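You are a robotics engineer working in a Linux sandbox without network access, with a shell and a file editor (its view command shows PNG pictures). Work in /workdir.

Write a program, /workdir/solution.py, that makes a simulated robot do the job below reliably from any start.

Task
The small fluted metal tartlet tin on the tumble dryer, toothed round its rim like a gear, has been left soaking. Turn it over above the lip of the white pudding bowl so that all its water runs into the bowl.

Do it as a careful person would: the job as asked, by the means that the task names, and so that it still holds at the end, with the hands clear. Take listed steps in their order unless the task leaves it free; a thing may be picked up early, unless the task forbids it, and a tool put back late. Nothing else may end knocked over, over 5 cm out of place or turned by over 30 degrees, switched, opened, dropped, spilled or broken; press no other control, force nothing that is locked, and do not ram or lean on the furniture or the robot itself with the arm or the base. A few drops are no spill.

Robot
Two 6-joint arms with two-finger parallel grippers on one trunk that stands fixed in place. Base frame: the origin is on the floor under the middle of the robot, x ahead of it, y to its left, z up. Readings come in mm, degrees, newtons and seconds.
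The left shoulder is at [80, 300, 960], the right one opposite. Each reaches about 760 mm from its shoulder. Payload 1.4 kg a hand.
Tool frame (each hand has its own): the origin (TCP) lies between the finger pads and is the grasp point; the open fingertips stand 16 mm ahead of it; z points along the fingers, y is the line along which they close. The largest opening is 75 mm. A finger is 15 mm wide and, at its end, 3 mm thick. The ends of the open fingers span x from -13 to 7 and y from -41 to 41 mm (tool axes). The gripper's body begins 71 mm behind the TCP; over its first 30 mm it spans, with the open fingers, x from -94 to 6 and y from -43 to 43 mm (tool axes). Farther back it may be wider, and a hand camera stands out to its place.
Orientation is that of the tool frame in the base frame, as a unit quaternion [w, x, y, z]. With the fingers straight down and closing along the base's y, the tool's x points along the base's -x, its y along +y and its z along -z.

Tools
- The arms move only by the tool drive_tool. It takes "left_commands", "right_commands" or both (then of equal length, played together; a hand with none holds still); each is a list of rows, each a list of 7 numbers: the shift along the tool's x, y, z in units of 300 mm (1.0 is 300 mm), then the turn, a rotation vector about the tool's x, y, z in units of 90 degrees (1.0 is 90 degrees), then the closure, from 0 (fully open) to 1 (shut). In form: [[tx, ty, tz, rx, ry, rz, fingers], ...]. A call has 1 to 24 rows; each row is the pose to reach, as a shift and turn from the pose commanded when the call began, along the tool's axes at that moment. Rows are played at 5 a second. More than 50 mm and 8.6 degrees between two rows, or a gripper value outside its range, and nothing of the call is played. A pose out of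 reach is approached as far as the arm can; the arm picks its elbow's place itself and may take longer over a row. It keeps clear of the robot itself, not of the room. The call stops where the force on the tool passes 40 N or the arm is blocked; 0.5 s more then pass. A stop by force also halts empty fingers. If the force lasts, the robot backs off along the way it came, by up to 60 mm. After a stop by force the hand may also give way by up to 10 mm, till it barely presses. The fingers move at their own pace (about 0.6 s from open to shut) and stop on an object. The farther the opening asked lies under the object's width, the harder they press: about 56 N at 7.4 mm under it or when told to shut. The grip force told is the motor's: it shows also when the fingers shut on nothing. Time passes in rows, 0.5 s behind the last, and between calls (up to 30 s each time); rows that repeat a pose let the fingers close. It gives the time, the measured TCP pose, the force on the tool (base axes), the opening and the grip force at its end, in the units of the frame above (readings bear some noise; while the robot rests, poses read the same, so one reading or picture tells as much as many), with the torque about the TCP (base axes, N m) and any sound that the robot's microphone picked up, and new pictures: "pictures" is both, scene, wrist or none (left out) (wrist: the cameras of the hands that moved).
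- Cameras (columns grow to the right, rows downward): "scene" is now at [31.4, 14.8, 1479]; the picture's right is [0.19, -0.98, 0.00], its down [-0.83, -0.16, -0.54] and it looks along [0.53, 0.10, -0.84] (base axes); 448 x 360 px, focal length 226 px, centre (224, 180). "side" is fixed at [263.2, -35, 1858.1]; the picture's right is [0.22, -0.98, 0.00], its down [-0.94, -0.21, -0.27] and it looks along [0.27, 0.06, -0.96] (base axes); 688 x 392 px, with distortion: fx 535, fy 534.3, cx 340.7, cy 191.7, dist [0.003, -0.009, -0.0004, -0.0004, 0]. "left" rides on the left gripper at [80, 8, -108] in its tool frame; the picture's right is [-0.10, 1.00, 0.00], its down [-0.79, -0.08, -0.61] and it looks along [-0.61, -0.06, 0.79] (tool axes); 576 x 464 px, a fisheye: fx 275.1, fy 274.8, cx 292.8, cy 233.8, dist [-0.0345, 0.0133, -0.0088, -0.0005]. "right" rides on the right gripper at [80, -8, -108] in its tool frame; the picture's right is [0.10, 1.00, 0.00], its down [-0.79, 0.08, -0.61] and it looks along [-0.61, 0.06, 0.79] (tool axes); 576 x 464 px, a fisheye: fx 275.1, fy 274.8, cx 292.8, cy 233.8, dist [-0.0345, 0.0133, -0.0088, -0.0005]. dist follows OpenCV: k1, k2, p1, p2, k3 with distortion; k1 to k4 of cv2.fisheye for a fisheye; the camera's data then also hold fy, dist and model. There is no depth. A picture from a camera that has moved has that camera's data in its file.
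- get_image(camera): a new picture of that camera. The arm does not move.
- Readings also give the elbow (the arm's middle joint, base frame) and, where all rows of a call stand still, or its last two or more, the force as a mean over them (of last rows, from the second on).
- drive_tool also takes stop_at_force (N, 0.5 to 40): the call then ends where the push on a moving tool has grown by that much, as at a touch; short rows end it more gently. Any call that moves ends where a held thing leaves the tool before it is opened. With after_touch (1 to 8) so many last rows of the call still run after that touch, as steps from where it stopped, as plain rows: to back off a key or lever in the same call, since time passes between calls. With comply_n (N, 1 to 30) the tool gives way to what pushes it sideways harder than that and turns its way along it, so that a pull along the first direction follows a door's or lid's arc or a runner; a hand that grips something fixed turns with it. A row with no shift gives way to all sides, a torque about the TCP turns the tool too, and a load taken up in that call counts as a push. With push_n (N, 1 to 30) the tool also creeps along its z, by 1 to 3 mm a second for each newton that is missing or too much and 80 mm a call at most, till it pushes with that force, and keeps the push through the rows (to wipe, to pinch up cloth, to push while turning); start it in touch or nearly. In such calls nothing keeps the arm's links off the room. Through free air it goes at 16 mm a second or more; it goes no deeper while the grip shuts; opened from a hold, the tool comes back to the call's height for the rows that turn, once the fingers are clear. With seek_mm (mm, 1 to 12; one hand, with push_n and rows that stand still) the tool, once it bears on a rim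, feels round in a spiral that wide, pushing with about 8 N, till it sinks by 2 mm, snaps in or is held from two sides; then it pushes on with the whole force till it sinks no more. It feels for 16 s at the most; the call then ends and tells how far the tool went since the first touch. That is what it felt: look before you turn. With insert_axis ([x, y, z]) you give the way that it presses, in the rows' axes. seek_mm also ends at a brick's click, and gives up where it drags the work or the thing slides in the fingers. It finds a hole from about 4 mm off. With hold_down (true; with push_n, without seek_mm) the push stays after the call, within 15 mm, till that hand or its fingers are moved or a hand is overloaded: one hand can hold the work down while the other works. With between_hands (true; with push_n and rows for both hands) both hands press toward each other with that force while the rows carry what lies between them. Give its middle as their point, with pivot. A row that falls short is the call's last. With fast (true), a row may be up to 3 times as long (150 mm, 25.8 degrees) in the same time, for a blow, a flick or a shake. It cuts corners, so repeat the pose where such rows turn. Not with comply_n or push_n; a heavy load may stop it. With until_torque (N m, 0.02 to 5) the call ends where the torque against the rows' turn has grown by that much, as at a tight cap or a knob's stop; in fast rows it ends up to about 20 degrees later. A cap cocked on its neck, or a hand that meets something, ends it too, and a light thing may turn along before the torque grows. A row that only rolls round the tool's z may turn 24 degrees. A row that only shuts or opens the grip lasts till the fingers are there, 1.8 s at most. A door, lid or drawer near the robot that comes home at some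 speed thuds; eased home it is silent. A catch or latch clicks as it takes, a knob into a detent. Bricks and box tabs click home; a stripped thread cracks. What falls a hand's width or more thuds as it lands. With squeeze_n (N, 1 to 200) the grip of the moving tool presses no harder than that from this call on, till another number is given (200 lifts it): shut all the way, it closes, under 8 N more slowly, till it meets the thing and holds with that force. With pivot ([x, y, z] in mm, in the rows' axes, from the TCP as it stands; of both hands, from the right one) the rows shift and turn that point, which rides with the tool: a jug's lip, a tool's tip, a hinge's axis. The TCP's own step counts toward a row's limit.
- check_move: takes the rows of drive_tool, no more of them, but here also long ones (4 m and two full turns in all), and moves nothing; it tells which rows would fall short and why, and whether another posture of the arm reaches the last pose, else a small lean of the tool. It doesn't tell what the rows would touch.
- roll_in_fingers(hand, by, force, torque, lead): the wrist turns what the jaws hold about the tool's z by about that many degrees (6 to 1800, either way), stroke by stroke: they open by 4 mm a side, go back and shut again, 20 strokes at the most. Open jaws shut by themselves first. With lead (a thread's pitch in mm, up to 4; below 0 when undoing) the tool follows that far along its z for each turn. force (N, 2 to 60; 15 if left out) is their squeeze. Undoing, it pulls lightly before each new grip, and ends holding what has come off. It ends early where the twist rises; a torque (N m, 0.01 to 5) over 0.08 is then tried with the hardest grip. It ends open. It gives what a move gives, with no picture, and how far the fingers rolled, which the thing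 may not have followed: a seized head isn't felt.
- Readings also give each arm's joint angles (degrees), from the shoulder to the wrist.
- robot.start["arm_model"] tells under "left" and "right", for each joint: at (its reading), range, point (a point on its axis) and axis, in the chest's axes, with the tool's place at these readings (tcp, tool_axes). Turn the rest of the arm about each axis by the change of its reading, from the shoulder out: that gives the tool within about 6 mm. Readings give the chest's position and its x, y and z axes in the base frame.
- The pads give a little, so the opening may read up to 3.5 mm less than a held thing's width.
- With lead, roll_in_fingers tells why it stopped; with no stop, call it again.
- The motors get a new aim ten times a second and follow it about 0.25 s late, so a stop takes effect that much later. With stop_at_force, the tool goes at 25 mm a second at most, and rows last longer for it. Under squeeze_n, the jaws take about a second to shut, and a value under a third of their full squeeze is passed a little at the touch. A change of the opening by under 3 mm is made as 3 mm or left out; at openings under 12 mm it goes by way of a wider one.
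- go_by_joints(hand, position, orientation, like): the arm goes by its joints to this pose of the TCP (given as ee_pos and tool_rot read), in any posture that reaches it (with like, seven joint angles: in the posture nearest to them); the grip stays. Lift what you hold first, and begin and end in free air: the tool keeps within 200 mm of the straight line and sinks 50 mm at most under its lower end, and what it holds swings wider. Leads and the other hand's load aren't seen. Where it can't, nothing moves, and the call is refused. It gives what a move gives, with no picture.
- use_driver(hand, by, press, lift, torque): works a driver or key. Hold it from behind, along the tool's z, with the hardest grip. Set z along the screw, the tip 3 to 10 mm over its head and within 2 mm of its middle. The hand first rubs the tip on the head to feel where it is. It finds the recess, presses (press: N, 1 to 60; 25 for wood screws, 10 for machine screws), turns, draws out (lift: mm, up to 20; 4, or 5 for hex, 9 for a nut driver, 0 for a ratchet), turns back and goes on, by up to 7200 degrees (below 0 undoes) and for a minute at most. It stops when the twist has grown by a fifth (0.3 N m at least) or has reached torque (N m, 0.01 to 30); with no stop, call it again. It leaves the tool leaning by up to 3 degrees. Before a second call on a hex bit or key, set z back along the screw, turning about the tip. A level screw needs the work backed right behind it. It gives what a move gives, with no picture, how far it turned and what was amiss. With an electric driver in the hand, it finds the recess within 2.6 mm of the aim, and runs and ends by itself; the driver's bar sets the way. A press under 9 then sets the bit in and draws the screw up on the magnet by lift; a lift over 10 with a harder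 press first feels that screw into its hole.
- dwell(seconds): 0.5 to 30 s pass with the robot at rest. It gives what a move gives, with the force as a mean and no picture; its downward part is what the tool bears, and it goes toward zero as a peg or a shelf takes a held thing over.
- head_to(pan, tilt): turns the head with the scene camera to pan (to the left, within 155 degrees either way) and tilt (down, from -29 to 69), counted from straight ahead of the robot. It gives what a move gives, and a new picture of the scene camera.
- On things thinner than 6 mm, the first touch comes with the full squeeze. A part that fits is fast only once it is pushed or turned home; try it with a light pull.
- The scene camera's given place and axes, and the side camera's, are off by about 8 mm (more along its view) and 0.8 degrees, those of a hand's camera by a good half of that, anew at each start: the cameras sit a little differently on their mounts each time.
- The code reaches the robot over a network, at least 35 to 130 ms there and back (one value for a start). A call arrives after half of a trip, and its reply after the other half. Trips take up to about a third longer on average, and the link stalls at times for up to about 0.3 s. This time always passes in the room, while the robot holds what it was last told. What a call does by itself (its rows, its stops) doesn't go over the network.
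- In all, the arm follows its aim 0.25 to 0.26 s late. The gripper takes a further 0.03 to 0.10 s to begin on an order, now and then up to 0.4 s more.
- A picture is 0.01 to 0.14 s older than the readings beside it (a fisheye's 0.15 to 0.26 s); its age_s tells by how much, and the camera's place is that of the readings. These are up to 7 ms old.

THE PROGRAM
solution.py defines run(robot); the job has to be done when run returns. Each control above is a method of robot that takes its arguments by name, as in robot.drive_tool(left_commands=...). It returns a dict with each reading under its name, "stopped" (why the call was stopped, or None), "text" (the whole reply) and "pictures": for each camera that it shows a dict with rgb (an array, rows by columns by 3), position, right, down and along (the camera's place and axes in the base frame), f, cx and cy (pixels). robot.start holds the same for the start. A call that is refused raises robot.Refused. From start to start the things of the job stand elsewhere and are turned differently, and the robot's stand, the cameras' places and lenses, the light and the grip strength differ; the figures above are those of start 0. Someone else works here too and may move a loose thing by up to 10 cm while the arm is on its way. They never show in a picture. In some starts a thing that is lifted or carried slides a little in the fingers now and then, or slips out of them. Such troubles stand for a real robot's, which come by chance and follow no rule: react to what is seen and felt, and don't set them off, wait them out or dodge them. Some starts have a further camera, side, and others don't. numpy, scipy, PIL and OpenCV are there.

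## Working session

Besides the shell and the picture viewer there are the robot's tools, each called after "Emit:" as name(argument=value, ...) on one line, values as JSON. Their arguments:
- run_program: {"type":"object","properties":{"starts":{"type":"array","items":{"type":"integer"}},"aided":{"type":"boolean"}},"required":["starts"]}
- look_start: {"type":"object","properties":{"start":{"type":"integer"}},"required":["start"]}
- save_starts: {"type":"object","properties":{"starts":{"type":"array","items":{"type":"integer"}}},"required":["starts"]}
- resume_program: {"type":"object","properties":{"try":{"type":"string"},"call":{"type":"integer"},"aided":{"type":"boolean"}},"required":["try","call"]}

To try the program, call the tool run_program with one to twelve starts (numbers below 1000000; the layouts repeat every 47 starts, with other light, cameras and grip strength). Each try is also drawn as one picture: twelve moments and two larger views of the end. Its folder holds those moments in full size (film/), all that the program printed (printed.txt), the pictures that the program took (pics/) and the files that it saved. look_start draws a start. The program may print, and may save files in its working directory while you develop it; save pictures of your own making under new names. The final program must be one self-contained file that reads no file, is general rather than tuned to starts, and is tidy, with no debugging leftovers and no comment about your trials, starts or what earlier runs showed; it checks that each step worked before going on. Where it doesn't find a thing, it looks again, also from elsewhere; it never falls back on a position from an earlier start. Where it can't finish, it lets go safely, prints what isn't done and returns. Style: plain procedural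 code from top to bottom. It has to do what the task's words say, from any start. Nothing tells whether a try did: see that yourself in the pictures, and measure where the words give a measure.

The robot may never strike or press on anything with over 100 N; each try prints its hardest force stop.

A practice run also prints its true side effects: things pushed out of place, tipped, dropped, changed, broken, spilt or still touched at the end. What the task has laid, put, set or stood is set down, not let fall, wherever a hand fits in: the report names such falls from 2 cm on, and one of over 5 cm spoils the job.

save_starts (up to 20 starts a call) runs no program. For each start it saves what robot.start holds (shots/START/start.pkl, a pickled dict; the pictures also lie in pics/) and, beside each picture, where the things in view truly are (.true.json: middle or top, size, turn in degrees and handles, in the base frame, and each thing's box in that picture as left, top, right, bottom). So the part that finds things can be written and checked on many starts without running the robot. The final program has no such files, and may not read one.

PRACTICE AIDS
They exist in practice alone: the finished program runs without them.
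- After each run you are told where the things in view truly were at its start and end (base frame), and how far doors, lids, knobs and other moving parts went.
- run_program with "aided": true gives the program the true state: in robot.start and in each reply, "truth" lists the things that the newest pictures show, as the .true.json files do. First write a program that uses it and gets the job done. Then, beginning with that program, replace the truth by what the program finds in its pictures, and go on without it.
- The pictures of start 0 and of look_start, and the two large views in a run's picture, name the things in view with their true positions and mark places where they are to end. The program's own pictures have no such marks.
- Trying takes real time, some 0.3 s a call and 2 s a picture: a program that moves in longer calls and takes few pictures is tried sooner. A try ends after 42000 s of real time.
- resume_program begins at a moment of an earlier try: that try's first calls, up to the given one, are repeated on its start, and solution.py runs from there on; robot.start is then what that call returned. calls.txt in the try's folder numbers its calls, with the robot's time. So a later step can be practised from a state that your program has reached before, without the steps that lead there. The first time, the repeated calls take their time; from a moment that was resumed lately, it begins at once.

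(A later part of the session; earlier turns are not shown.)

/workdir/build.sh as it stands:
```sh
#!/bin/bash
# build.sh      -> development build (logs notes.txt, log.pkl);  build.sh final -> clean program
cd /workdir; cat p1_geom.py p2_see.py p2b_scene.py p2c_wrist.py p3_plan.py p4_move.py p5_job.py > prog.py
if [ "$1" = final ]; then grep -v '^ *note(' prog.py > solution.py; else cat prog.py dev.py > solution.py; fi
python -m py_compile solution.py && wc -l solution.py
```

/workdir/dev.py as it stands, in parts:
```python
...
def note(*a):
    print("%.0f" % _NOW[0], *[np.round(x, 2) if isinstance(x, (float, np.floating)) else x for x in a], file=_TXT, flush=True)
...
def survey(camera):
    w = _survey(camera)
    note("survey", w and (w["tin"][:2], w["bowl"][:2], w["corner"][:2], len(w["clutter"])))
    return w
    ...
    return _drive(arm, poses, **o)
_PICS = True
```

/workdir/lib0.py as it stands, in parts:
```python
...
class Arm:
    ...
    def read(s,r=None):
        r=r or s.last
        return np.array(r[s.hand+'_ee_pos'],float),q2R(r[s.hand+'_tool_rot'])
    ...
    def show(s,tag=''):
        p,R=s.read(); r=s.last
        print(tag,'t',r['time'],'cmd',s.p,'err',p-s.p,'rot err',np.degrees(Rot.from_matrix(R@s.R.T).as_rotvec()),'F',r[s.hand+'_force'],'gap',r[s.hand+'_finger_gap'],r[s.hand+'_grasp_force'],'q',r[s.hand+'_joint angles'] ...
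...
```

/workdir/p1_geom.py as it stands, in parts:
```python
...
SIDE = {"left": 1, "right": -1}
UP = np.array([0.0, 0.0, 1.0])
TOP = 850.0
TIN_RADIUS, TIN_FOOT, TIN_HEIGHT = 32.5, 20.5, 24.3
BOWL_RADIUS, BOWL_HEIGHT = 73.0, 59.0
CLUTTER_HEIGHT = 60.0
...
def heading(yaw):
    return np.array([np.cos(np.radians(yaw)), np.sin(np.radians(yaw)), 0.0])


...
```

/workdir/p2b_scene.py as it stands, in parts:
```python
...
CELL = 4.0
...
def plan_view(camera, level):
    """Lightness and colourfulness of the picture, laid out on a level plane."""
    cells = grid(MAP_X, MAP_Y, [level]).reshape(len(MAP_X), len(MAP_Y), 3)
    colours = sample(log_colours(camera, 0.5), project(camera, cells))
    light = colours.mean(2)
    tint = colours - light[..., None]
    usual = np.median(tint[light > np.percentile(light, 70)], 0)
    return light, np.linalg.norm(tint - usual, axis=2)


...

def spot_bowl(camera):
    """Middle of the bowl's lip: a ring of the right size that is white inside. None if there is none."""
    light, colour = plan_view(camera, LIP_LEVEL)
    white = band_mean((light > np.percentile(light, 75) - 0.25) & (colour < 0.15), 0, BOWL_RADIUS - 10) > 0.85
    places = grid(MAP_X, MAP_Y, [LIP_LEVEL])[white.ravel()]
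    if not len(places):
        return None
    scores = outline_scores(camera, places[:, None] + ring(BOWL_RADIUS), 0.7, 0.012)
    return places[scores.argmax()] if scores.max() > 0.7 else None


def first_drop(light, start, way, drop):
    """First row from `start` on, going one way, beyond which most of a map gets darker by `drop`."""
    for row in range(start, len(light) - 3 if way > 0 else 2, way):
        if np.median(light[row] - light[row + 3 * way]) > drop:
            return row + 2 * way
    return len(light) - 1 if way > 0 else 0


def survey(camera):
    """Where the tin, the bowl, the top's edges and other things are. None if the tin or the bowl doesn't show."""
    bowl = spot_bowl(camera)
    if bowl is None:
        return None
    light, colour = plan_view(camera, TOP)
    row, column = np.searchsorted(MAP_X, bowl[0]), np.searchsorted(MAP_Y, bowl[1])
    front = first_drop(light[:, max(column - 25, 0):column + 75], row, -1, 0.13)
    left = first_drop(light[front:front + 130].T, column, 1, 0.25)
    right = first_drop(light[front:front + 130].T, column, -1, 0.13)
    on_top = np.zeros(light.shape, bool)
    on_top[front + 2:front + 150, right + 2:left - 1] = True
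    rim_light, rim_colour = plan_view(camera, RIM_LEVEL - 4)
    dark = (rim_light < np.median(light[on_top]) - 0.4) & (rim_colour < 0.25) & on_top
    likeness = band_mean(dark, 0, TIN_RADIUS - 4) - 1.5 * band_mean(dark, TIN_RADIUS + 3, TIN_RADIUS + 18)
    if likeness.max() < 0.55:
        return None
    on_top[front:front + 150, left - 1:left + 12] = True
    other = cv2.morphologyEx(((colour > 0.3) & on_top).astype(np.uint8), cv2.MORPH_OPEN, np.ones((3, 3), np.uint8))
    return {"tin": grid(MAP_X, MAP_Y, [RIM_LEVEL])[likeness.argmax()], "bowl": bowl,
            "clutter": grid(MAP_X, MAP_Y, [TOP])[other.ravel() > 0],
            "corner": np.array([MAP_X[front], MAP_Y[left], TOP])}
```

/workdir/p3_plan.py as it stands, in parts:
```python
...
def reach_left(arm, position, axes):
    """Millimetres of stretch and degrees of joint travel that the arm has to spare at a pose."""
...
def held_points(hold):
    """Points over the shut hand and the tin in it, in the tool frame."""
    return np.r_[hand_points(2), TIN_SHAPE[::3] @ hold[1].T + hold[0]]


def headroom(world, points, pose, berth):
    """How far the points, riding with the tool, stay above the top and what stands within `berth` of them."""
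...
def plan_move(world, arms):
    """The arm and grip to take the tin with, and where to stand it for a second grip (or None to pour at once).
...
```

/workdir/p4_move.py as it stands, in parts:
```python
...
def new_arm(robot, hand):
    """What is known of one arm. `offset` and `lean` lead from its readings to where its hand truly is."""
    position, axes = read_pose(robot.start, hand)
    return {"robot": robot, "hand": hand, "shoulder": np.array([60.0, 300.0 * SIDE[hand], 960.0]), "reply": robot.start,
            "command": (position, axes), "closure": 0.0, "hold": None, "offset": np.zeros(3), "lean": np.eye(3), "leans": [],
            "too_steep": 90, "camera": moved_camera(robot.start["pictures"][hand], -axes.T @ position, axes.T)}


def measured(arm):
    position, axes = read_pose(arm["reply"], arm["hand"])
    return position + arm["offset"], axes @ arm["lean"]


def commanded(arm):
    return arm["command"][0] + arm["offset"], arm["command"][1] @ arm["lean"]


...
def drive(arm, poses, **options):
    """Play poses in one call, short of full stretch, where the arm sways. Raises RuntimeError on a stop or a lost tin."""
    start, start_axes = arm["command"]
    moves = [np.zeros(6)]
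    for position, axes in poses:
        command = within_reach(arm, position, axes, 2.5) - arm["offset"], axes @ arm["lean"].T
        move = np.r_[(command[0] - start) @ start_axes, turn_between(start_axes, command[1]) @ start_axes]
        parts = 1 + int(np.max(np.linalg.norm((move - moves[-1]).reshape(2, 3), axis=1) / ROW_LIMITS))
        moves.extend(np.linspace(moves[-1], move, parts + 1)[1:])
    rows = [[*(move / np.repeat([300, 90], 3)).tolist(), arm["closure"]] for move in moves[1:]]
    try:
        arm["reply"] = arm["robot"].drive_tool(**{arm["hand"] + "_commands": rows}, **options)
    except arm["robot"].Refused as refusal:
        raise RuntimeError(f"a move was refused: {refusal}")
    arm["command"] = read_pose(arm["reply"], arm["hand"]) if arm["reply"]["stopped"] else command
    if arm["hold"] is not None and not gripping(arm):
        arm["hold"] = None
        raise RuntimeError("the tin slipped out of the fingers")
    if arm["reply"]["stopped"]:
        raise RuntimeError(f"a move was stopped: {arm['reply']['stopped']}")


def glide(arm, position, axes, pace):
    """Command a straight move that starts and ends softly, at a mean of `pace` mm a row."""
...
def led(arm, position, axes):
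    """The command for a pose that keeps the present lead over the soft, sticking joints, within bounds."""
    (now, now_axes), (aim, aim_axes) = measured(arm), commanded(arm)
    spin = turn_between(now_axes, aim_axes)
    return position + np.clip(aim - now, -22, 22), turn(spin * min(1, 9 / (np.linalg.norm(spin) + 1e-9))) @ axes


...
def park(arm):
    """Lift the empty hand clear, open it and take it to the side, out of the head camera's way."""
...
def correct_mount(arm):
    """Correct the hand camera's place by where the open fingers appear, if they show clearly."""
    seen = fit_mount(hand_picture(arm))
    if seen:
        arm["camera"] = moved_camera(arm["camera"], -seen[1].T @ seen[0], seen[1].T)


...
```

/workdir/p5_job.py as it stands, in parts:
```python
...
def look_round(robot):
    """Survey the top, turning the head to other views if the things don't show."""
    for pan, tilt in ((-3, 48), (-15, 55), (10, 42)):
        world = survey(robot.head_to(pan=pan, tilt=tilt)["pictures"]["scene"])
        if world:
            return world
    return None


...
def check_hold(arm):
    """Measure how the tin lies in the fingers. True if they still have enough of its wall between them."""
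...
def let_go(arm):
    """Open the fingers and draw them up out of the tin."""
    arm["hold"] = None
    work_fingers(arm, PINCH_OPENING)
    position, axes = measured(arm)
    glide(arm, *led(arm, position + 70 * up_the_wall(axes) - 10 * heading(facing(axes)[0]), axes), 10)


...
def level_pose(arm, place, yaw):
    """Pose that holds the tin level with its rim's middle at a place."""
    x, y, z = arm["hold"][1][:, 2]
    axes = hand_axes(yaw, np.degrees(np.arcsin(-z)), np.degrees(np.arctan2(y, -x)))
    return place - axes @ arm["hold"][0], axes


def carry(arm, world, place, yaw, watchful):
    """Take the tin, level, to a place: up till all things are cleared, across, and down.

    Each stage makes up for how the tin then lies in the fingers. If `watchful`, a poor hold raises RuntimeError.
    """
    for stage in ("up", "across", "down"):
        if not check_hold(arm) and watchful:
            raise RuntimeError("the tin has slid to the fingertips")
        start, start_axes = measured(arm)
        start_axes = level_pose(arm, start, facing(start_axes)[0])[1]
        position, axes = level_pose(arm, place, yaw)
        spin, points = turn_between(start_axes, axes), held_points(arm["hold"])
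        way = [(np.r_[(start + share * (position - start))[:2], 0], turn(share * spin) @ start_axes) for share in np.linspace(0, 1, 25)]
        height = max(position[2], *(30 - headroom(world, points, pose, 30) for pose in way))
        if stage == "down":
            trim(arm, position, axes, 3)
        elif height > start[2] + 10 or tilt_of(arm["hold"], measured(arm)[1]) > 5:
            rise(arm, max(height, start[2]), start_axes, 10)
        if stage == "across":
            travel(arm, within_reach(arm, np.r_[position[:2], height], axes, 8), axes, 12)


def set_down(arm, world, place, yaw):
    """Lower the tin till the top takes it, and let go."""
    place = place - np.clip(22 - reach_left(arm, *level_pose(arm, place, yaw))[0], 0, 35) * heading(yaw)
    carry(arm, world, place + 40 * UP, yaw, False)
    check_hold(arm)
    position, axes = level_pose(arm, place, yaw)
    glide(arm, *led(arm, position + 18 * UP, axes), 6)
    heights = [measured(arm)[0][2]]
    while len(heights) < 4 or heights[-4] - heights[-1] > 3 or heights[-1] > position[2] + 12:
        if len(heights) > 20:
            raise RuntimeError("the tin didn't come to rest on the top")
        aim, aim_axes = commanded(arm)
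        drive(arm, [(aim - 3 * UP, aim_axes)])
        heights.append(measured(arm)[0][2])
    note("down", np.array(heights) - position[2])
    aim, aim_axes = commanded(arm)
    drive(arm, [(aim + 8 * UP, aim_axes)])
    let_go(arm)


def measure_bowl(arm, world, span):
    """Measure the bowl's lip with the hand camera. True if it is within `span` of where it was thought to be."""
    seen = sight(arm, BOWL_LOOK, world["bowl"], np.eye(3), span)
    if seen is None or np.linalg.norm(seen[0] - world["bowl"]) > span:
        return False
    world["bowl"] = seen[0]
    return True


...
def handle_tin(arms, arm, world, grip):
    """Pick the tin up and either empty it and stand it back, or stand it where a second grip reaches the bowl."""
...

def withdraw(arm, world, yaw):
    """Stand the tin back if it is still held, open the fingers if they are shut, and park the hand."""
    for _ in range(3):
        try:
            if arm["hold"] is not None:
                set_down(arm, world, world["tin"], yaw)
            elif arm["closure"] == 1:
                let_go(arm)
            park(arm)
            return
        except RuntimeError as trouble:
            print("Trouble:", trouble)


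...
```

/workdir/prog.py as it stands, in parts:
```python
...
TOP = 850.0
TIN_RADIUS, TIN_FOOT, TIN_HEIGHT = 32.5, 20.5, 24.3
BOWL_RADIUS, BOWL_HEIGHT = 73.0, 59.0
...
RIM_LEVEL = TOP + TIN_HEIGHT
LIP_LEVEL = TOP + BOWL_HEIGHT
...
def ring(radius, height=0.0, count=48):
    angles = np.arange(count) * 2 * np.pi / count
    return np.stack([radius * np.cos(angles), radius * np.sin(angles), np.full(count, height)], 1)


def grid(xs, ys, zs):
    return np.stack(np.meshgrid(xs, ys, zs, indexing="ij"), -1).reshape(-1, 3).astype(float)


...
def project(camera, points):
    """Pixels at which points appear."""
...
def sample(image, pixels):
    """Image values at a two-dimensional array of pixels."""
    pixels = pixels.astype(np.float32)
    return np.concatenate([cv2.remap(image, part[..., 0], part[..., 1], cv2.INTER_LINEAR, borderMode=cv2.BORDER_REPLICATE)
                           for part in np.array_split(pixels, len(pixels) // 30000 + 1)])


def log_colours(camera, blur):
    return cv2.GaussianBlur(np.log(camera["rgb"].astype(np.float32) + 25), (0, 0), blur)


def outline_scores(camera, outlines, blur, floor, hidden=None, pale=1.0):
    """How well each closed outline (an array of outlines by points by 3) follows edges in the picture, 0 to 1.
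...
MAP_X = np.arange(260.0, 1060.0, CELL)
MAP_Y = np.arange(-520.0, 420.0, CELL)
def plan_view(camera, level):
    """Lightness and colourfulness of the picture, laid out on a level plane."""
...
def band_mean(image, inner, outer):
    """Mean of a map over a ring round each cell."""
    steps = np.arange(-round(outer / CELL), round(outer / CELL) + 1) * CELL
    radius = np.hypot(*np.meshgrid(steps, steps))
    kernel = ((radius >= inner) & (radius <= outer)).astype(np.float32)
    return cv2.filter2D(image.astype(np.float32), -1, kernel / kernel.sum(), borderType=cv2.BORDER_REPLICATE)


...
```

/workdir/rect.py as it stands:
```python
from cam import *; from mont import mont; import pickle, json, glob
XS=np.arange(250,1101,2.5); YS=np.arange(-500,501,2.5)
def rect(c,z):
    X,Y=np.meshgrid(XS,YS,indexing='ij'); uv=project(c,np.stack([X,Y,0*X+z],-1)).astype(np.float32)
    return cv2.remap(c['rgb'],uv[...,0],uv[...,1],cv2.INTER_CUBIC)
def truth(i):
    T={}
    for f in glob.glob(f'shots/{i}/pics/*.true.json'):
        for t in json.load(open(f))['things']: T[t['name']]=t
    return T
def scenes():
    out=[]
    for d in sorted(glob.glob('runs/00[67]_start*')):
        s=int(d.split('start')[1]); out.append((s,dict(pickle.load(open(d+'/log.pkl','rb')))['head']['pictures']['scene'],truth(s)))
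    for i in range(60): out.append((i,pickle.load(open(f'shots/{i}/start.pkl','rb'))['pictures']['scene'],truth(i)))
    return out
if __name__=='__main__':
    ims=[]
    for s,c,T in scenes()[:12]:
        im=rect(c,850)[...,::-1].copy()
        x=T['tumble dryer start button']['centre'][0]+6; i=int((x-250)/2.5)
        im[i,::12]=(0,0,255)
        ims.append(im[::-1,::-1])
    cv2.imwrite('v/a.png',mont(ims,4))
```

```bash
cd /workdir && cat > t36.py <<'EOF'
for f in ('p1_geom','p2_see','p2b_scene'): exec(open(f+'.py').read())
import pickle,glob
np.set_printoptions(precision=2,suppress=True,linewidth=200)
def sb(camera,frac):
    light, colour = plan_view(camera, LIP_LEVEL)
    W=band_mean((light > np.percentile(light, 75) - 0.25) & (colour < 0.15), 0, BOWL_RADIUS - 10)
    white = W > frac
    places = grid(MAP_X, MAP_Y, [LIP_LEVEL])[white.ravel()]
    scores = outline_scores(camera, places[:, None] + ring(BOWL_RADIUS), 0.7, 0.012)
    b=places[scores.argmax()]
    far=np.linalg.norm(places-b,axis=1)>60
    return b,scores.max(),scores[far].max(),W[white][scores.argmax()]
R=[]
for d in sorted(glob.glob('runs/0*')):
    try: L=pickle.load(open(d+'/log.pkl','rb'))
    except Exception: continue
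    H=[e[3]['pictures']['scene'] for e in L if e[0]=='head_to']
    for k,c in enumerate(H):
        b,s,s2,w=sb(c,0.6); R.append((s,s2,w,d,k,b))
print(len(R))
for r in sorted(R,key=lambda r:r[0])[:10]: print(np.array(r[:3]),r[3:])
print()
for r in sorted(R,key=lambda r:-r[1])[:5]: print(np.array(r[:3]),r[3:])
print()
for r in sorted(R,key=lambda r:r[2])[:5]: print(np.array(r[:3]),r[3:])
EOF
python t36.py; ls shots | tr '\n' ' '; grep -n "survey" t*.py | cut -c1-120 | head
```

```text
160
[0.67 0.58 1.  ] ('runs/024_start167', 1, array([628., -28., 909.]))
[0.68 0.6  1.  ] ('runs/022_start167', 0, array([628., -28., 909.]))
[0.7  0.61 1.  ] ('runs/022_start167', 1, array([624., -28., 909.]))
[0.7  0.59 1.  ] ('runs/024_start167', 0, array([628., -28., 909.]))
[0.72 0.57 1.  ] ('runs/022_start167', 2, array([628., -28., 909.]))
[0.73 0.58 1.  ] ('runs/022_start169', 1, array([620.,   0., 909.]))
[0.73 0.59 1.  ] ('runs/022_start169', 0, array([616.,   0., 909.]))
[0.73 0.61 1.  ] ('runs/024_start167', 2, array([624., -32., 909.]))
[0.75 0.61 1.  ] ('runs/019_start118', 0, array([628.,  56., 909.]))
[0.75 0.61 1.  ] ('runs/024_start167', 3, array([628., -28., 909.]))

[0.81 0.66 1.  ] ('runs/019_start116', 1, array([648., -68., 909.]))
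[0.84 0.66 1.  ] ('runs/019_start116', 2, array([656., -72., 909.]))
[0.8  0.65 1.  ] ('runs/019_start116', 0, array([648., -68., 909.]))
[0.83 0.64 1.  ] ('runs/016_start114', 8, array([ 544., -268.,  909.]))
[0.87 0.63 1.  ] ('runs/009_start9', 1, array([780., -76., 909.]))

[0.91 0.61 0.72] ('runs/009_start38', 1, array([ 748., -116.,  909.]))
[0.91 0.62 0.73] ('runs/009_start38', 3, array([ 744., -116.,  909.]))
[0.88 0.61 0.74] ('runs/009_start38', 2, array([ 752., -120.,  909.]))
[0.87 0.6  0.88] ('runs/015_start12', 1, array([ 460., -244.,  909.]))
[0.8  0.62 0.92] ('runs/016_start105', 1, array([ 468., -200.,  909.]))
0 1 10 11 12 13 14 15 16 17 18 19 2 20 21 22 23 24 25 26 27 28 29 3 30 31 32 33 34 35 36 37 38 39 4 40 41 42 43 44 45 46 47 48 49 5 50 51 52 53 54 55 56 57 58 59 6 7 8 9 t26.py:12:    for c in ([h for h in H if survey(h)][0],H[-1]):
t26.py:13:        w=survey(c); p=project(c,w['bowl']-[0,0,20]); M=np.array([[1.6,0,55-1.6*p[0]],[0,1.6,55-1.6*p[1]]]); c
t27.py:6:    w=[survey(h) for h in H if survey(h)][0]
t28.py:7:    w=survey(b) or survey(a0)
t4.py:7:    w=survey(c)
```

```bash
cd /workdir && cat t4.py; cat > t37.py <<'EOF'
for f in ('p1_geom','p2_see','p2b_scene'): exec(open(f+'.py').read())
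import pickle,glob
from PIL import Image
S=[]
from rect import truth
for d in sorted(glob.glob('runs/0*')):
    try: L=pickle.load(open(d+'/log.pkl','rb'))
    except Exception: continue
    H=[e[3]['pictures']['scene'] for e in L if e[0]=='head_to']
    n=int(d.split('start')[1])
    if H and n not in [s[0] for s in S]: S.append((n,H[0]))
print([s[0] for s in S])
for n in range(60):
    st=pickle.load(open(f'shots/{n}/start.pkl','rb')); S.append((n,st['pictures']['scene']))
out=[]
for n,c in S:
    T=truth(n%47)
    out.append((n,c,np.array([*T['pudding bowl']['centre'][:2],LIP_LEVEL]),np.array([*T['tartlet tin']['centre'][:2],RIM_LEVEL])))
pickle.dump(out,open('scenes.pkl','wb'))
ims=[c['rgb'] for n,c in S if n in (167,169)]
M=np.concatenate([i[:260] for i in ims],1); Image.fromarray(M).resize((M.shape[1]*3//2,M.shape[0]*3//2),Image.BICUBIC).save('v/m.png')
EOF
python t37.py
```

```text
exec(open('p1_geom.py').read()); exec(open('p2_see.py').read()); exec(open('p2b_scene.py').read())
from rect import scenes; from mont import mont
import time
np.set_printoptions(precision=0,suppress=True)
ims=[]
for s,c,T in scenes():
    w=survey(c)
    if w is None: print(s,'NONE'); continue
    lk,on,ot,back,right=w['debug']; far=np.hypot(*(grid(MAP_X,MAP_Y,[0])-w['tin']).T[:2])>50
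    b=T.get('tumble dryer start button'); cor=np.array(b['centre'][:2])+[6,535] if b else np.nan
    t=T.get('tartlet tin'); 
    print(s,'tin',w['tin'][:2]-t['centre'][:2] if t else None,'%.2f %.2f'%(lk.max(),lk.ravel()[far].max()),'cor',w['corner'][:2]-cor,'w',w['corner'][1]-right,end=' | ')
    im=sample(c['rgb'],project(c,grid(MAP_X,MAP_Y,[TOP]).reshape(len(MAP_X),-1,3)))[...,::-1].copy()
    im[~on]//=2; im[ot.reshape(on.shape)]=(0,0,255); ims.append(im[::-1,::-1])
cv2.imwrite('v/a.png',mont(ims[6:48],7))
[0, 2, 38, 40, 42, 9, 7, 12, 103, 104, 105, 107, 108, 109, 110, 111, 112, 113, 114, 115, 116, 117, 118, 119, 167, 168, 169, 170, 171, 172, 173]
```

View /workdir/v/m.png

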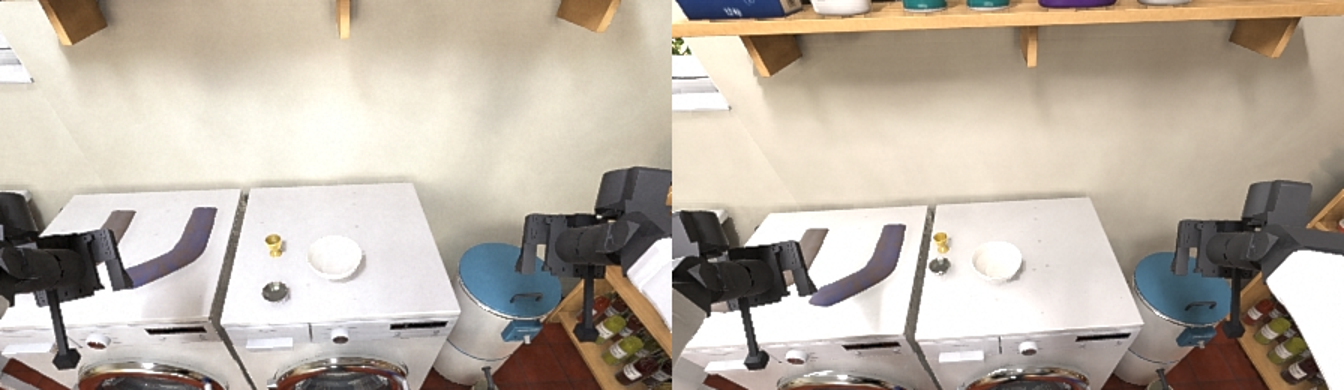

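```bash
cd /workdir && cat > t38.py <<'EOF'
for f in ('p1_geom','p2_see','p2b_scene'): exec(open(f+'.py').read())
import pickle,sys
np.set_printoptions(precision=2,suppress=True,linewidth=200)
S=pickle.load(open('scenes.pkl','rb'))
S=[s for s in S if s[0]>=100]+S[31::3]
V=[(73,0.7,0.012,1),(73,0.7,0.012,3),(75,0.7,0.012,3),(75,0.7,0.012,20),(75,0.7,0.006,3),(75,1.0,0.006,3),(76,1.0,0.006,20),(77,0.7,0.008,5)]
res={v:[] for v in V}
rng=np.random.default_rng(0)
for n,c0,b,t in S:
  for gain,noise in ((1,0),(1.08,0),(0.5,2.5)):
    c=dict(c0,rgb=np.clip(c0['rgb']*gain+rng.normal(0,1,c0['rgb'].shape)*noise,0,255).astype(np.uint8))
    light, colour = plan_view(c, LIP_LEVEL)
    white=band_mean((light > np.percentile(light, 75) - 0.25) & (colour < 0.15), 0, BOWL_RADIUS - 10)>0.7
    places = grid(MAP_X, MAP_Y, [LIP_LEVEL])[white.ravel()]
    d=np.linalg.norm(places-b,axis=1)
    for v in V:
        s=outline_scores(c, places[:, None] + ring(v[0]), v[1], v[2], None, v[3])/v[3]
        res[v].append((s[d<45].max() if (d<45).any() else 0,s[d>70].max(),d[s.argmax()],n,gain))
for v in V:
    r=np.array(res[v]); print(v)
    for g in (1,1.08,0.5):
        q=r[r[:,4]==g]; print('   gain',g,'true',np.sort(q[:,0])[:4],'false',np.sort(q[:,1])[-3:],'margin',np.sort(q[:,0]-q[:,1])[:3],'err',np.sort(q[:,2])[[len(q)//2,-2,-1]])
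EOF
time python t38.py
```

```text
numpy/_core/fromnumeric.py:3860: RuntimeWarning: Mean of empty slice.
  return _methods._mean(a, axis=axis, dtype=dtype,
numpy/_core/_methods.py:136: RuntimeWarning: invalid value encountered in divide
  ret = um.true_divide(
Traceback (most recent call last):
  File "/workdir/t38.py", line 17, in <module>
    s=outline_scores(c, places[:, None] + ring(v[0]), v[1], v[2], None, v[3])/v[3]
      ~~~~~~~~~~~~~~^^^^^^^^^^^^^^^^^^^^^^^^^^^^^^^^^^^^^^^^^^^^^^^^^^^^^^^^^
  File "<string>", line 39, in outline_scores
  File "<string>", line 21, in sample
cv2.error: OpenCV(4.12.0) /io/opencv/modules/imgproc/src/imgwarp.cpp:1703: error: (-215:Assertion failed) !_map1.empty() in function 'remap'


real	2m59.241s
user	2m38.422s
sys	0m16.867s
```

```bash
cd /workdir && sed -i 's/tint\[light > np.percentile(light, 70)\]/tint[light >= np.percentile(light, 70)]/' p2b_scene.py && sed -i 's/S=\[s for s in S if s\[0\]>=100\]+S\[31::3\]/S=([s for s in S if s[0]>=100]+S[31::3])[int(sys.argv[1])::2]/; s/^for v in V:$/pickle.dump(res,open("res%s.pkl"%sys.argv[1],"wb"))\nfor v in []:/' t38.py && (OMP_NUM_THREADS=1 python t38.py 0 & OMP_NUM_THREADS=1 python t38.py 1; wait) && cat > t39.py <<'EOF'
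import pickle,numpy as np
np.set_printoptions(precision=2,suppress=True,linewidth=200)
A,B=[pickle.load(open(f'res{i}.pkl','rb')) for i in (0,1)]
for v in A:
    r=np.array(A[v]+B[v]); print(v)
    for g in (1,1.08,0.5):
        q=r[r[:,4]==g]; print('   gain',g,'true',np.sort(q[:,0])[:4],'false',np.sort(q[:,1])[-3:],'margin',np.sort(q[:,0]-q[:,1])[:3],'err',np.sort(q[:,2])[[len(q)//2,-2,-1]])
EOF
python t39.py
```

```text
(73, 0.7, 0.012, 1)
   gain 1 true [0.27 0.68 0.73 0.73] false [0.67 0.69 0.69] margin [-0.43  0.08  0.09] err [ 11.4   31.38 565.28]
   gain 1.08 true [0.17 0.39 0.42 0.5 ] false [0.66 0.66 0.69] margin [-0.49 -0.19 -0.16] err [ 13.   565.28 567.53]
   gain 0.5 true [0.28 0.65 0.7  0.71] false [0.67 0.68 0.68] margin [-0.36  0.03  0.05] err [ 11.4   31.38 565.28]
(73, 0.7, 0.012, 3)
   gain 1 true [0.26 0.38 0.4  0.41] false [0.53 0.53 0.55] margin [-0.2  -0.14 -0.11] err [282.21 595.77 646.6 ]
   gain 1.08 true [0.17 0.35 0.35 0.38] false [0.52 0.53 0.55] margin [-0.28 -0.14 -0.13] err [339.78 634.5  646.6 ]
   gain 0.5 true [0.28 0.37 0.39 0.4 ] false [0.55 0.56 0.56] margin [-0.19 -0.17 -0.11] err [342.15 589.1  598.1 ]
(75, 0.7, 0.012, 3)
   gain 1 true [0.25 0.35 0.39 0.39] false [0.55 0.55 0.59] margin [-0.2  -0.18 -0.13] err [352.62 657.08 657.6 ]
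   gain 1.08 true [0.17 0.35 0.35 0.36] false [0.55 0.55 0.59] margin [-0.29 -0.18 -0.14] err [359.24 652.05 657.08]
   gain 0.5 true [0.27 0.34 0.38 0.39] false [0.55 0.56 0.59] margin [-0.22 -0.17 -0.15] err [345.15 634.19 652.05]
(75, 0.7, 0.012, 20)
   gain 1 true [0.25 0.25 0.31 0.31] false [0.55 0.55 0.59] margin [-0.28 -0.18 -0.16] err [352.62 594.28 634.19]
   gain 1.08 true [0.17 0.25 0.29 0.29] false [0.55 0.55 0.59] margin [-0.28 -0.22 -0.16] err [359.24 595.77 634.19]
   gain 0.5 true [0.24 0.27 0.28 0.28] false [0.54 0.55 0.59] margin [-0.31 -0.2  -0.17] err [358.1  598.1  634.19]
(75, 0.7, 0.006, 3)
   gain 1 true [0.33 0.4  0.44 0.45] false [0.62 0.63 0.64] margin [-0.18 -0.18 -0.12] err [151.8  594.28 657.08]
   gain 1.08 true [0.21 0.4  0.4  0.44] false [0.61 0.63 0.64] margin [-0.29 -0.18 -0.17] err [286.79 594.28 657.08]
   gain 0.5 true [0.38 0.4  0.43 0.44] false [0.62 0.62 0.66] margin [-0.21 -0.14 -0.13] err [275.91 594.28 657.08]
(75, 1.0, 0.006, 3)
   gain 1 true [0.33 0.39 0.44 0.45] false [0.61 0.62 0.62] margin [-0.18 -0.18 -0.14] err [340.07 598.1  630.27]
   gain 1.08 true [0.2  0.39 0.39 0.42] false [0.62 0.62 0.62] margin [-0.26 -0.18 -0.16] err [339.78 598.1  630.27]
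   gain 0.5 true [0.35 0.38 0.43 0.43] false [0.62 0.62 0.63] margin [-0.24 -0.16 -0.14] err [336.43 598.1  630.27]
(76, 1.0, 0.006, 20)
   gain 1 true [0.25 0.32 0.36 0.38] false [0.62 0.63 0.63] margin [-0.32 -0.18 -0.18] err [286.79 563.97 630.27]
   gain 1.08 true [0.2  0.25 0.35 0.36] false [0.63 0.63 0.63] margin [-0.32 -0.23 -0.18] err [286.79 563.97 630.27]
   gain 0.5 true [0.23 0.35 0.36 0.37] false [0.61 0.63 0.64] margin [-0.4  -0.22 -0.18] err [274.34 563.97 630.27]
(77, 0.7, 0.008, 5)
   gain 1 true [0.29 0.32 0.37 0.39] false [0.6  0.62 0.62] margin [-0.24 -0.17 -0.16] err [282.21 600.75 632.22]
   gain 1.08 true [0.18 0.32 0.35 0.37] false [0.6  0.62 0.62] margin [-0.25 -0.24 -0.16] err [287.26 600.75 636.18]
   gain 0.5 true [0.31 0.32 0.37 0.38] false [0.6  0.6  0.64] margin [-0.28 -0.16 -0.16] err [286.79 600.75 632.22]
```

```bash
cd /workdir && cat > t38.py <<'EOF'
for f in ('p1_geom','p2_see','p2b_scene'): exec(open(f+'.py').read())
import pickle,sys
np.set_printoptions(precision=2,suppress=True,linewidth=200)
S=pickle.load(open('scenes.pkl','rb'))
if sys.argv[1]=='0': B=np.array([s[2] for s in S]); T=np.array([s[3] for s in S]); print(B.min(0),B.max(0),T.min(0),T.max(0))
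S=([s for s in S if s[0]>=100]+S[31::3])[int(sys.argv[1])::2]
V=[(73,0.7,0.012,0),(73,0.7,0.006,0),(73,0.6,0.008,0),(73,0.7,0.012,1),(73,0.7,0.006,1),(73,0.7,0.006,2)]
res={v:[] for v in V}
rng=np.random.default_rng(0)
for n,c0,b,t in S:
  for gain,noise in ((1,0),(1.05,0),(0.5,2.5)):
    c=dict(c0,rgb=np.clip(c0['rgb']*gain+rng.normal(0,1,c0['rgb'].shape)*noise,0,255).astype(np.uint8))
    light, colour = plan_view(c, LIP_LEVEL)
    white=band_mean((light > np.percentile(light, 75) - 0.25) & (colour < 0.15), 0, BOWL_RADIUS - 10)>0.7
    white[MAP_X>900]=0; white[MAP_X<380]=0
    places = grid(MAP_X, MAP_Y, [LIP_LEVEL])[white.ravel()]
    d=np.linalg.norm(places-b,axis=1)
    for v in V:
        s=outline_scores(c, places[:, None] + ring(v[0]), v[1], v[2])
        if v[3]==1: s=0.5*s+0.5*outline_scores(c, places[:, None] + ring(v[0]), v[1], 0.025)
        if v[3]==2: s=0.5*s+0.5*outline_scores(c, places[:, None] + ring(v[0],0,96)[24:73:1], v[1], 0.015)
        k=np.where(d>70,s,0).argmax()
        res[v].append((s[d<45].max() if (d<45).any() else 0,s[k],d[s.argmax()],n,gain,*places[k][:2]))
pickle.dump(res,open("res%s.pkl"%sys.argv[1],"wb"))
EOF
(OMP_NUM_THREADS=1 python t38.py 0 & OMP_NUM_THREADS=1 python t38.py 1; wait) && sed -i 's/1.08/1.05/; s/,.err.,.*$/,"n",q[np.argsort(q[:,0]-q[:,1])[:3],3],"at",q[np.argsort(q[:,1])[-2:],5:].ravel())/' t39.py && python t39.py
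```

```text
[ 425. -288.  909.] [803.  56. 909.] [391.  -85.  874.3] [739.  222.  874.3]
(73, 0.7, 0.012, 0)
   gain 1 true [0.27 0.68 0.73 0.73] false [0.67 0.67 0.69] margin [-0.43  0.08  0.1 ] n [27. 12. 48.] at [ 584. -488.  440.  416.]
   gain 1.05 true [0.2  0.45 0.53 0.66] false [0.66 0.66 0.68] margin [-0.47 -0.06 -0.06] n [ 27. 169. 167.] at [ 584. -488.  440.  416.]
   gain 0.5 true [0.28 0.65 0.7  0.71] false [0.65 0.67 0.67] margin [-0.36  0.08  0.09] n [27. 12. 48.] at [ 388.  400.  584. -484.]
(73, 0.7, 0.006, 0)
   gain 1 true [0.37 0.78 0.82 0.83] false [0.74 0.74 0.75] margin [-0.38  0.06  0.07] n [27. 12.  6.] at [ 640. -504.  440.  416.]
   gain 1.05 true [0.25 0.52 0.68 0.78] false [0.74 0.74 0.75] margin [-0.48 -0.09  0.05] n [ 27. 167. 169.] at [ 584. -488.  640. -504.]
   gain 0.5 true [0.4  0.77 0.8  0.81] false [0.72 0.72 0.74] margin [-0.3   0.06  0.09] n [27. 12.  6.] at [ 816.  184.  584. -488.]
(73, 0.6, 0.008, 0)
   gain 1 true [0.33 0.77 0.79 0.8 ] false [0.7  0.71 0.72] margin [-0.39  0.08  0.1 ] n [27. 12.  6.] at [ 584. -484.  440.  416.]
   gain 1.05 true [0.24 0.5  0.63 0.76] false [0.7  0.7  0.71] margin [-0.47 -0.09  0.02] n [ 27. 167. 169.] at [ 640. -504.  584. -484.]
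   gain 0.5 true [0.36 0.76 0.76 0.78] false [0.69 0.69 0.72] margin [-0.33  0.09  0.12] n [27. 12.  6.] at [ 440.  416.  584. -484.]
(73, 0.7, 0.012, 1)
   gain 1 true [0.22 0.57 0.62 0.64] false [0.63 0.64 0.65] margin [-0.42  0.05  0.07] n [ 27.  48. 169.] at [440. 416. 388. 400.]
   gain 1.05 true [0.17 0.4  0.44 0.55] false [0.62 0.63 0.65] margin [-0.45 -0.1  -0.07] n [ 27. 169. 167.] at [412. 416. 388. 400.]
   gain 0.5 true [0.23 0.53 0.59 0.61] false [0.6  0.62 0.65] margin [-0.37  0.04  0.06] n [ 27.  48. 167.] at [ 584. -484.  388.  400.]
(73, 0.7, 0.006, 1)
   gain 1 true [0.27 0.64 0.68 0.68] false [0.65 0.66 0.67] margin [-0.4   0.07  0.07] n [27. 48. 12.] at [388. 400. 440. 416.]
   gain 1.05 true [0.19 0.43 0.51 0.62] false [0.65 0.65 0.66] margin [-0.46 -0.09 -0.05] n [ 27. 167. 169.] at [ 588. -484.  388.  400.]
   gain 0.5 true [0.28 0.61 0.66 0.66] false [0.62 0.66 0.66] margin [-0.34  0.06  0.07] n [27. 48. 12.] at [ 588. -484.  388.  400.]
(73, 0.7, 0.006, 2)
   gain 1 true [0.32 0.6  0.63 0.63] false [0.64 0.64 0.68] margin [-0.29 -0.01  0.  ] n [27. 12. 57.] at [ 384.  412.  548. -504.]
   gain 1.05 true [0.26 0.52 0.61 0.61] false [0.64 0.64 0.68] margin [-0.34 -0.01 -0.01] n [ 27.  12. 167.] at [ 384.  412.  548. -504.]
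   gain 0.5 true [0.34 0.56 0.62 0.62] false [0.62 0.64 0.68] margin [-0.25 -0.05 -0.01] n [27. 12. 57.] at [ 608. -520.  548. -504.]
```

```bash
cd /workdir && python - <<'EOF'
s=open('p2b_scene.py').read()
i=s.index('def spot_bowl(camera):'); j=s.index('def first_drop')
s=s[:i]+'''def bowl_spots(camera):
    """Places where a ring of the lip's size shows that is white inside, and how clearly: the clearest first."""
    light, colour = plan_view(camera, LIP_LEVEL)
    white = band_mean((light > np.percentile(light, 75) - 0.25) & (colour < 0.15), 0, BOWL_RADIUS - 10) > 0.7
    places = grid(MAP_X, MAP_Y, [LIP_LEVEL])[white.ravel()]
    scores = outline_scores(camera, places[:, None] + ring(BOWL_RADIUS), 0.6, 0.008) if len(places) else np.zeros(1)
    while scores.max() > 0.45:
        yield places[scores.argmax()], scores.max()
        scores[np.linalg.norm(places - places[scores.argmax()], axis=1) < BOWL_RADIUS] = 0


def bowl_shade(camera, bowl):
    """How much darker the darkest part of the bowl's inside is than the rest. A pool of water raises it."""
    inside = np.concatenate([ring(radius) for radius in range(6, 62, 5)]) + bowl
    red = sample(log_colours(camera, 0.5), project(camera, inside)[None])[0, :, 0]
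    return np.percentile(red, 60) - np.percentile(red, 10)


'''+s[j:]
i=s.index('def survey(camera):')
s=s[:i]+'''def spot_clutter(camera, area):
    """Places within an area of the map that are covered by coloured things."""
    coloured = ((plan_view(camera, TOP)[1] > 0.3) & area).astype(np.uint8)
    return grid(MAP_X, MAP_Y, [TOP])[cv2.morphologyEx(coloured, cv2.MORPH_OPEN, np.ones((3, 3), np.uint8)).ravel() > 0]


def survey(camera):
    """Where the tin, the bowl, the top's corner and other things are. None unless the tin and the bowl show on one top."""
    light, _ = plan_view(camera, TOP)
    rim_light, rim_colour = plan_view(camera, RIM_LEVEL - 4)
    for bowl, clearness in bowl_spots(camera):
        row, column = np.searchsorted(MAP_X, bowl[0]), np.searchsorted(MAP_Y, bowl[1])
        front = first_drop(light[:, max(column - 25, 0):column + 75], row, -1, 0.13)
        left = first_drop(light[front:front + 130].T, column, 1, 0.25)
        right = first_drop(light[front:front + 130].T, column, -1, 0.13)
        if min(row - front, front + 150 - row, left - column, column - right) < 40 / CELL:
            continue
        area = np.zeros(light.shape, bool)
        area[front + 2:front + 150, right + 2:left - 1] = True
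        dark = (rim_light < np.median(light[area]) - 0.4) & (rim_colour < 0.25) & area
        likeness = band_mean(dark, 0, TIN_RADIUS - 4) - 1.5 * band_mean(dark, TIN_RADIUS + 3, TIN_RADIUS + 18)
        tin = grid(MAP_X, MAP_Y, [RIM_LEVEL])[likeness.argmax()]
        if likeness.max() > 0.55 and np.linalg.norm(tin - bowl) > BOWL_RADIUS + 15:
            area[front:front + 150, left - 1:left + 12] = True
            return {"tin": tin, "bowl": bowl, "clearness": clearness, "shade": bowl_shade(camera, bowl), "area": area,
                    "clutter": spot_clutter(camera, area), "corner": np.array([MAP_X[front], MAP_Y[left], TOP])}
    return None
'''
open('p2b_scene.py','w').write(s)
EOF
cat > t40.py <<'EOF'
for f in ('p1_geom','p2_see','p2b_scene'): exec(open(f+'.py').read())
import pickle,sys,time
np.set_printoptions(precision=2,suppress=True,linewidth=200)
S=pickle.load(open('scenes.pkl','rb'))[int(sys.argv[1])::2]
rng=np.random.default_rng(0); cl=[]
for k,(n,c0,b,t) in enumerate(S):
  for gain,noise in ((1,0),(1.05,0),(0.5,2.5)):
    c=dict(c0,rgb=np.clip(c0['rgb']*gain+rng.normal(0,1,c0['rgb'].shape)*noise,0,255).astype(np.uint8))
    t0=time.time(); w=survey(c)
    if w is None: print(n,k<16,gain,'NONE %.1fs'%(time.time()-t0)); continue
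    eb,et=np.linalg.norm(w['bowl']-b),np.linalg.norm(w['tin']-t)
    if max(eb,et)>42: print(n,k<16,gain,'ERR',eb,et,w['clearness'],w['bowl'])
    elif gain==1: cl.append(w['clearness'])
print(np.sort(cl)[:6])
EOF
(OMP_NUM_THREADS=1 python t40.py 0 & OMP_NUM_THREADS=1 python t40.py 1; wait)
```

```text
22 False 0.5 ERR 44.40720662234904 35.4400902933387 0.8132108839795815 [612. -76. 909.]
[0.7  0.77 0.79 0.8  0.8  0.82]
167 True 1.05 ERR 288.6693610343848 18.35755975068582 0.6094196789808429 [344. 100. 909.]
21 False 0.5 ERR 16.15549442140351 538.5684728982936 0.8980794378374334 [512. -36. 909.]
27 False 1 ERR 422.0189569201839 503.0159043211258 0.5272455979453742 [792. 200. 909.]
27 False 1.05 ERR 164.98484778912274 507.0157788471676 0.5482914138687908 [ 400. -224.  909.]
27 False 0.5 ERR 323.6355975476122 12.041594578792296 0.5643450074024937 [ 628. -452.  909.]
[0.7  0.76 0.78 0.78 0.79 0.81]
```

```bash
cd /workdir && python - <<'EOF'
def sub(f, a, b):
    s = open(f).read()
    assert s.count(a) == 1, (f, a, s.count(a))
    open(f, "w").write(s.replace(a, b))
f="p5_job.py"
sub(f, '''    """Survey the top, turning the head to other views if the things don't show."""
    for pan, tilt in ((-3, 48), (-15, 55), (10, 42)):
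        world = survey(robot.head_to(pan=pan, tilt=tilt)["pictures"]["scene"])
        if world:
            return world
    return None
''', '''    """Survey the top, turning the head to other views if the things don't show clearly. None if they don't show at all."""
    best = None
    for pan, tilt in ((-3, 48), (-15, 55), (10, 42)):
        world = survey(robot.head_to(pan=pan, tilt=tilt)["pictures"]["scene"])
        if world and (best is None or world["clearness"] > best["clearness"]):
            best = world
        if best and best["clearness"] > 0.73:
            break
    return best
''')
sub(f, '''        if stage == "down":
            trim''', '''        if np.hypot(*(position - start)[:2]) > 70:
            height = max(height, TOP + CLUTTER_HEIGHT + 20 - (points @ axes[2]).min())
        if stage == "down":
            trim''')
s=open(f).read()
i=s.index('def set_down('); j=s.index('def measure_bowl')
s=s[:i]+'''def free_place(arm, world, wanted, yaw):
    """Look for things that have come in the way, and find the nearest place that is clear, on the top and easy to reach."""
    camera = arm["robot"].get_image(camera="scene")["pictures"]["scene"]
    world["clutter"] = np.r_[world["clutter"], spot_clutter(camera, world["area"])]
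    points = held_points(arm["hold"])

    def cost(place):
        pose = level_pose(arm, place, yaw)
        x, y, _ = place - world["corner"]
        crowding = sum(extra for berth, extra in ((24, 15), (16, 25), (8, 100)) if headroom(world, points, pose, berth) < -6)
        overhang = max(0, 42 - x, y + 42, 42 - TOP_WIDTH - y)
        return np.linalg.norm(place - wanted) + crowding + 6 * overhang + 2 * max(0, 22 - reach_left(arm, *pose)[0])

    return min(wanted + grid(range(-60, 61, 10), range(-60, 61, 10), [0]), key=cost)


def has_landed(heights):
    """Whether a hand that is lowered step by step has stopped sinking. The higher it stops, the longer it has to stand."""
    return any(len(heights) > steps and heights[-1 - steps] - heights[-1] < 3 and heights[-1] < highest
               for steps, highest in ((3, 12), (6, 25)))


def set_down(arm, world, place, yaw):
    """Lower the tin till the top takes it, and let go."""
    place = free_place(arm, world, place, yaw)
    note("place", place - world["tin"])
    carry(arm, world, place + 40 * UP, yaw, False)
    check_hold(arm)
    position, axes = level_pose(arm, place, yaw)
    glide(arm, *led(arm, position + 18 * UP, axes), 6)
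    heights = [measured(arm)[0][2] - position[2]]
    while not has_landed(heights):
        if len(heights) > 20:
            raise RuntimeError("the tin didn't come to rest on the top")
        aim, aim_axes = commanded(arm)
        drive(arm, [(aim - 3 * UP, aim_axes)])
        heights.append(measured(arm)[0][2] - position[2])
    note("down", np.array(heights))
    aim, aim_axes = commanded(arm)
    drive(arm, [(aim + 8 * UP, aim_axes)])
    let_go(arm)


'''+s[j:]
i=s.index('def withdraw(')
s=s[:i]+'''def withdraw(arm, world=None, yaw=None):
    """Stand the tin back if it is still held, draw the fingers out of it if they are in it, and park the hand."""
    for attempt in range(4):
        try:
            if arm["hold"] is not None:
                set_down(arm, world, world["tin"] - 25 * attempt * heading(yaw), yaw)
            elif arm["closure"] > 0 and measured(arm)[0][2] < RIM_LEVEL + 40:
                let_go(arm)
            park(arm)
            return
        except RuntimeError as trouble:
            print("Trouble:", trouble)


def report(arms, first, last, emptied):
    """Say how the job stands, by the first and the last survey."""
    if any(arm["dropped"] for arm in arms):
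        print("The tin slipped out of the fingers on the way; water may have been spilt.")
    if any(arm["hold"] is not None for arm in arms):
        print("Not done: the tin couldn't be set down" + ("." if emptied else ", and it isn't emptied."))
    elif not emptied:
        print("Not done: the tin isn't emptied;", "no way of doing it worked." if last else "it or the bowl isn't to be seen.")
    elif last is None:
        print("Not sure: the tin was turned over above the bowl, but the two aren't seen standing on the dryer.")
    elif last["shade"] < first["shade"] + 0.04:
        print("Not sure: the tin was turned over above the bowl, but no water is seen in the bowl.")
    else:
        print("Done: the water is in the bowl, and the empty tin stands on the dryer.")


def run(robot):
    arms = [new_arm(robot, hand) for hand in SIDE]
    for arm in arms:
        withdraw(arm)
        correct_mount(arm)
    first = world = look_round(robot)
    emptied = False
    for _ in range(12):
        plan = world and plan_move(world, arms)
        if not plan:
            break
        arm, grip, _ = plan
        try:
            handle_tin(arms, arm, world, grip)
        except RuntimeError as trouble:
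            print("Trouble:", trouble)
        withdraw(arm, world, grip[0])
        emptied = world.get("emptied", False)
        world = look_round(robot)
        if emptied or arm["hold"] is not None:
            break
    report(arms, first, world, emptied)
'''
open(f,'w').write(s)
sub("p1_geom.py","TOP = 850.0\n","TOP, TOP_WIDTH = 850.0, 600.0\n")
sub("p4_move.py",'''        arm["hold"] = None
        raise''','''        arm.update(hold=None, dropped=True)
        raise''')
sub("p4_move.py",'''"too_steep": 90, ''','''"too_steep": 90, "dropped": False,
            ''')
sub("dev.py","_PICS = True","_PICS = False")
sub("dev.py",'''len(w["clutter"])))''','''len(w["clutter"]), round(w["clearness"], 2), round(float(w["shade"]), 2)))''')
EOF
./build.sh && python t8.py
```

```text
987 solution.py
0 c0 l sw-10 p45 s1 pour0 z990 sw20 tilt133 1s | 1 c0 l sw-10 p45 s1 pour0 z1054 sw20 tilt144 0s | 2 c23 l sw-10 p40 s1 pour15 z990 sw-0 tilt134 0s | 3 c0 r sw-10 p45 s1 pour0 z990 sw20 tilt133 1s | 4 c0 r sw-10 p45 s1 pour0 z1049 sw20 tilt137 1s | 5 c176 l sw-10 p45 s1 RELAY [  55. -250.] r sw-10 p20 s1  pour15 z1073 sw20 tilt137 1s | 6 c0 r sw-10 p45 s1 pour0 z981 sw0 tilt129 1s | 7 c0 l sw-10 p45 s1 pour0 z1034 sw20 tilt141 1s | 8 c0 r sw-10 p45 s1 pour0 z1049 sw20 tilt137 1s | 9 c215 l sw-20 p40 s1 RELAY [  55. -220.] r sw-10 p20 s1  pour35 z1073 sw20 tilt137 1s | 10 c31 r sw-10 p35 s1 pour6 z990 sw0 tilt134 1s | 11 c0 r sw-10 p45 s1 pour0 z981 sw0 tilt127 1s | 12 c0 r sw-10 p45 s1 pour0 z981 sw0 tilt127 1s | 13 c40 r sw-10 p35 s1 pour15 z990 sw0 tilt134 0s | 14 c0 r sw-10 p45 s1 pour0 z1049 sw20 tilt137 1s | 15 c114 l sw-10 p45 s1 RELAY [ 110. -160.] r sw-10 p35 s1  pour15 z990 sw0 tilt134 1s | 16 c0 l sw-10 p45 s1 pour0 z1013 sw20 tilt137 1s | 17 c0 l sw-10 p45 s1 pour0 z1034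 sw20 tilt141 1s | 18 c0 r sw-10 p45 s1 pour0 z1013 sw20 tilt137 0s | 19 c0 r sw-10 p45 s1 pour0 z990 sw40 tilt136 1s | 20 c0 r sw-10 p45 s1 pour0 z981 sw0 tilt129 1s | 21 c0 l sw-10 p45 s1 pour0 z1049 sw20 tilt137 1s | 22 c0 r sw-10 p45 s1 pour0 z1017 sw20 tilt141 0s | 23 c40 l sw-10 p35 s1 pour15 z990 sw0 tilt134 0s | 24 c0 l sw-10 p45 s1 pour0 z1034 sw20 tilt141 1s | 25 c74 l sw-10 p45 s1 RELAY [ 110. -100.] r sw-10 p45 s1  pour0 z1034 sw20 tilt141 1s | 26 c0 l sw-10 p45 s1 pour0 z1054 sw20 tilt144 0s | 27 c6 l sw-10 p45 s1 pour6 z1054 sw20 tilt144 1s | 28 c0 l sw-10 p45 s1 pour0 z1034 sw20 tilt141 1s | 29 c0 r sw-10 p45 s1 pour0 z1013 sw20 tilt137 1s | 30 c0 l sw-10 p45 s1 pour0 z981 sw0 tilt129 1s | 31 c14 l sw-10 p40 s1 pour6 z990 sw0 tilt134 1s | 32 c0 r sw-10 p45 s1 pour0 z990 sw20 tilt133 1s | 33 c8 r sw-10 p40 s1 pour0 z1090 sw20 tilt148 0s | 34 c60 r sw-10 p35 s1 pour35 z990 sw0 tilt134 0s | 35 c105 l sw-10 p35 s1 pour80 z990 sw0 tilt134 1s | 36 c14 l sw-10 p40 s1 pour6 z990 sw-0 tilt134 1s | 37 c4 r sw0 p45 s-1 pour0 z981 sw0 tilt127 1s | 38 c40 r sw-10 p35 s1 pour15 z990 sw0 tilt134 0s | 39 c0 r sw-10 p45 s1 pour0 z981 sw0 tilt129 1s | 40 c242 l sw-10 p45 s1 RELAY [  55. -160.] r sw-10 p20 s1  pour80 z1073 sw20 tilt137 1s | 41 c0 r sw-10 p45 s1 pour0 z981 sw0 tilt129 1s | 42 c111 l sw-20 p40 s1 RELAY [ 110. -100.] r sw-10 p40 s1  pour15 z990 sw0 tilt134 1s | 43 c23 r sw-10 p40 s1 pour0 z1034 sw20 tilt141 1s | 44 c0 r sw-10 p45 s1 pour0 z981 sw0 tilt129 1s | 45 c6 r sw-25 p45 s1 pour0 z981 sw0 tilt127 2s | 46 c0 l sw-10 p45 s1 pour0 z990 sw20 tilt133 1s | 
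```

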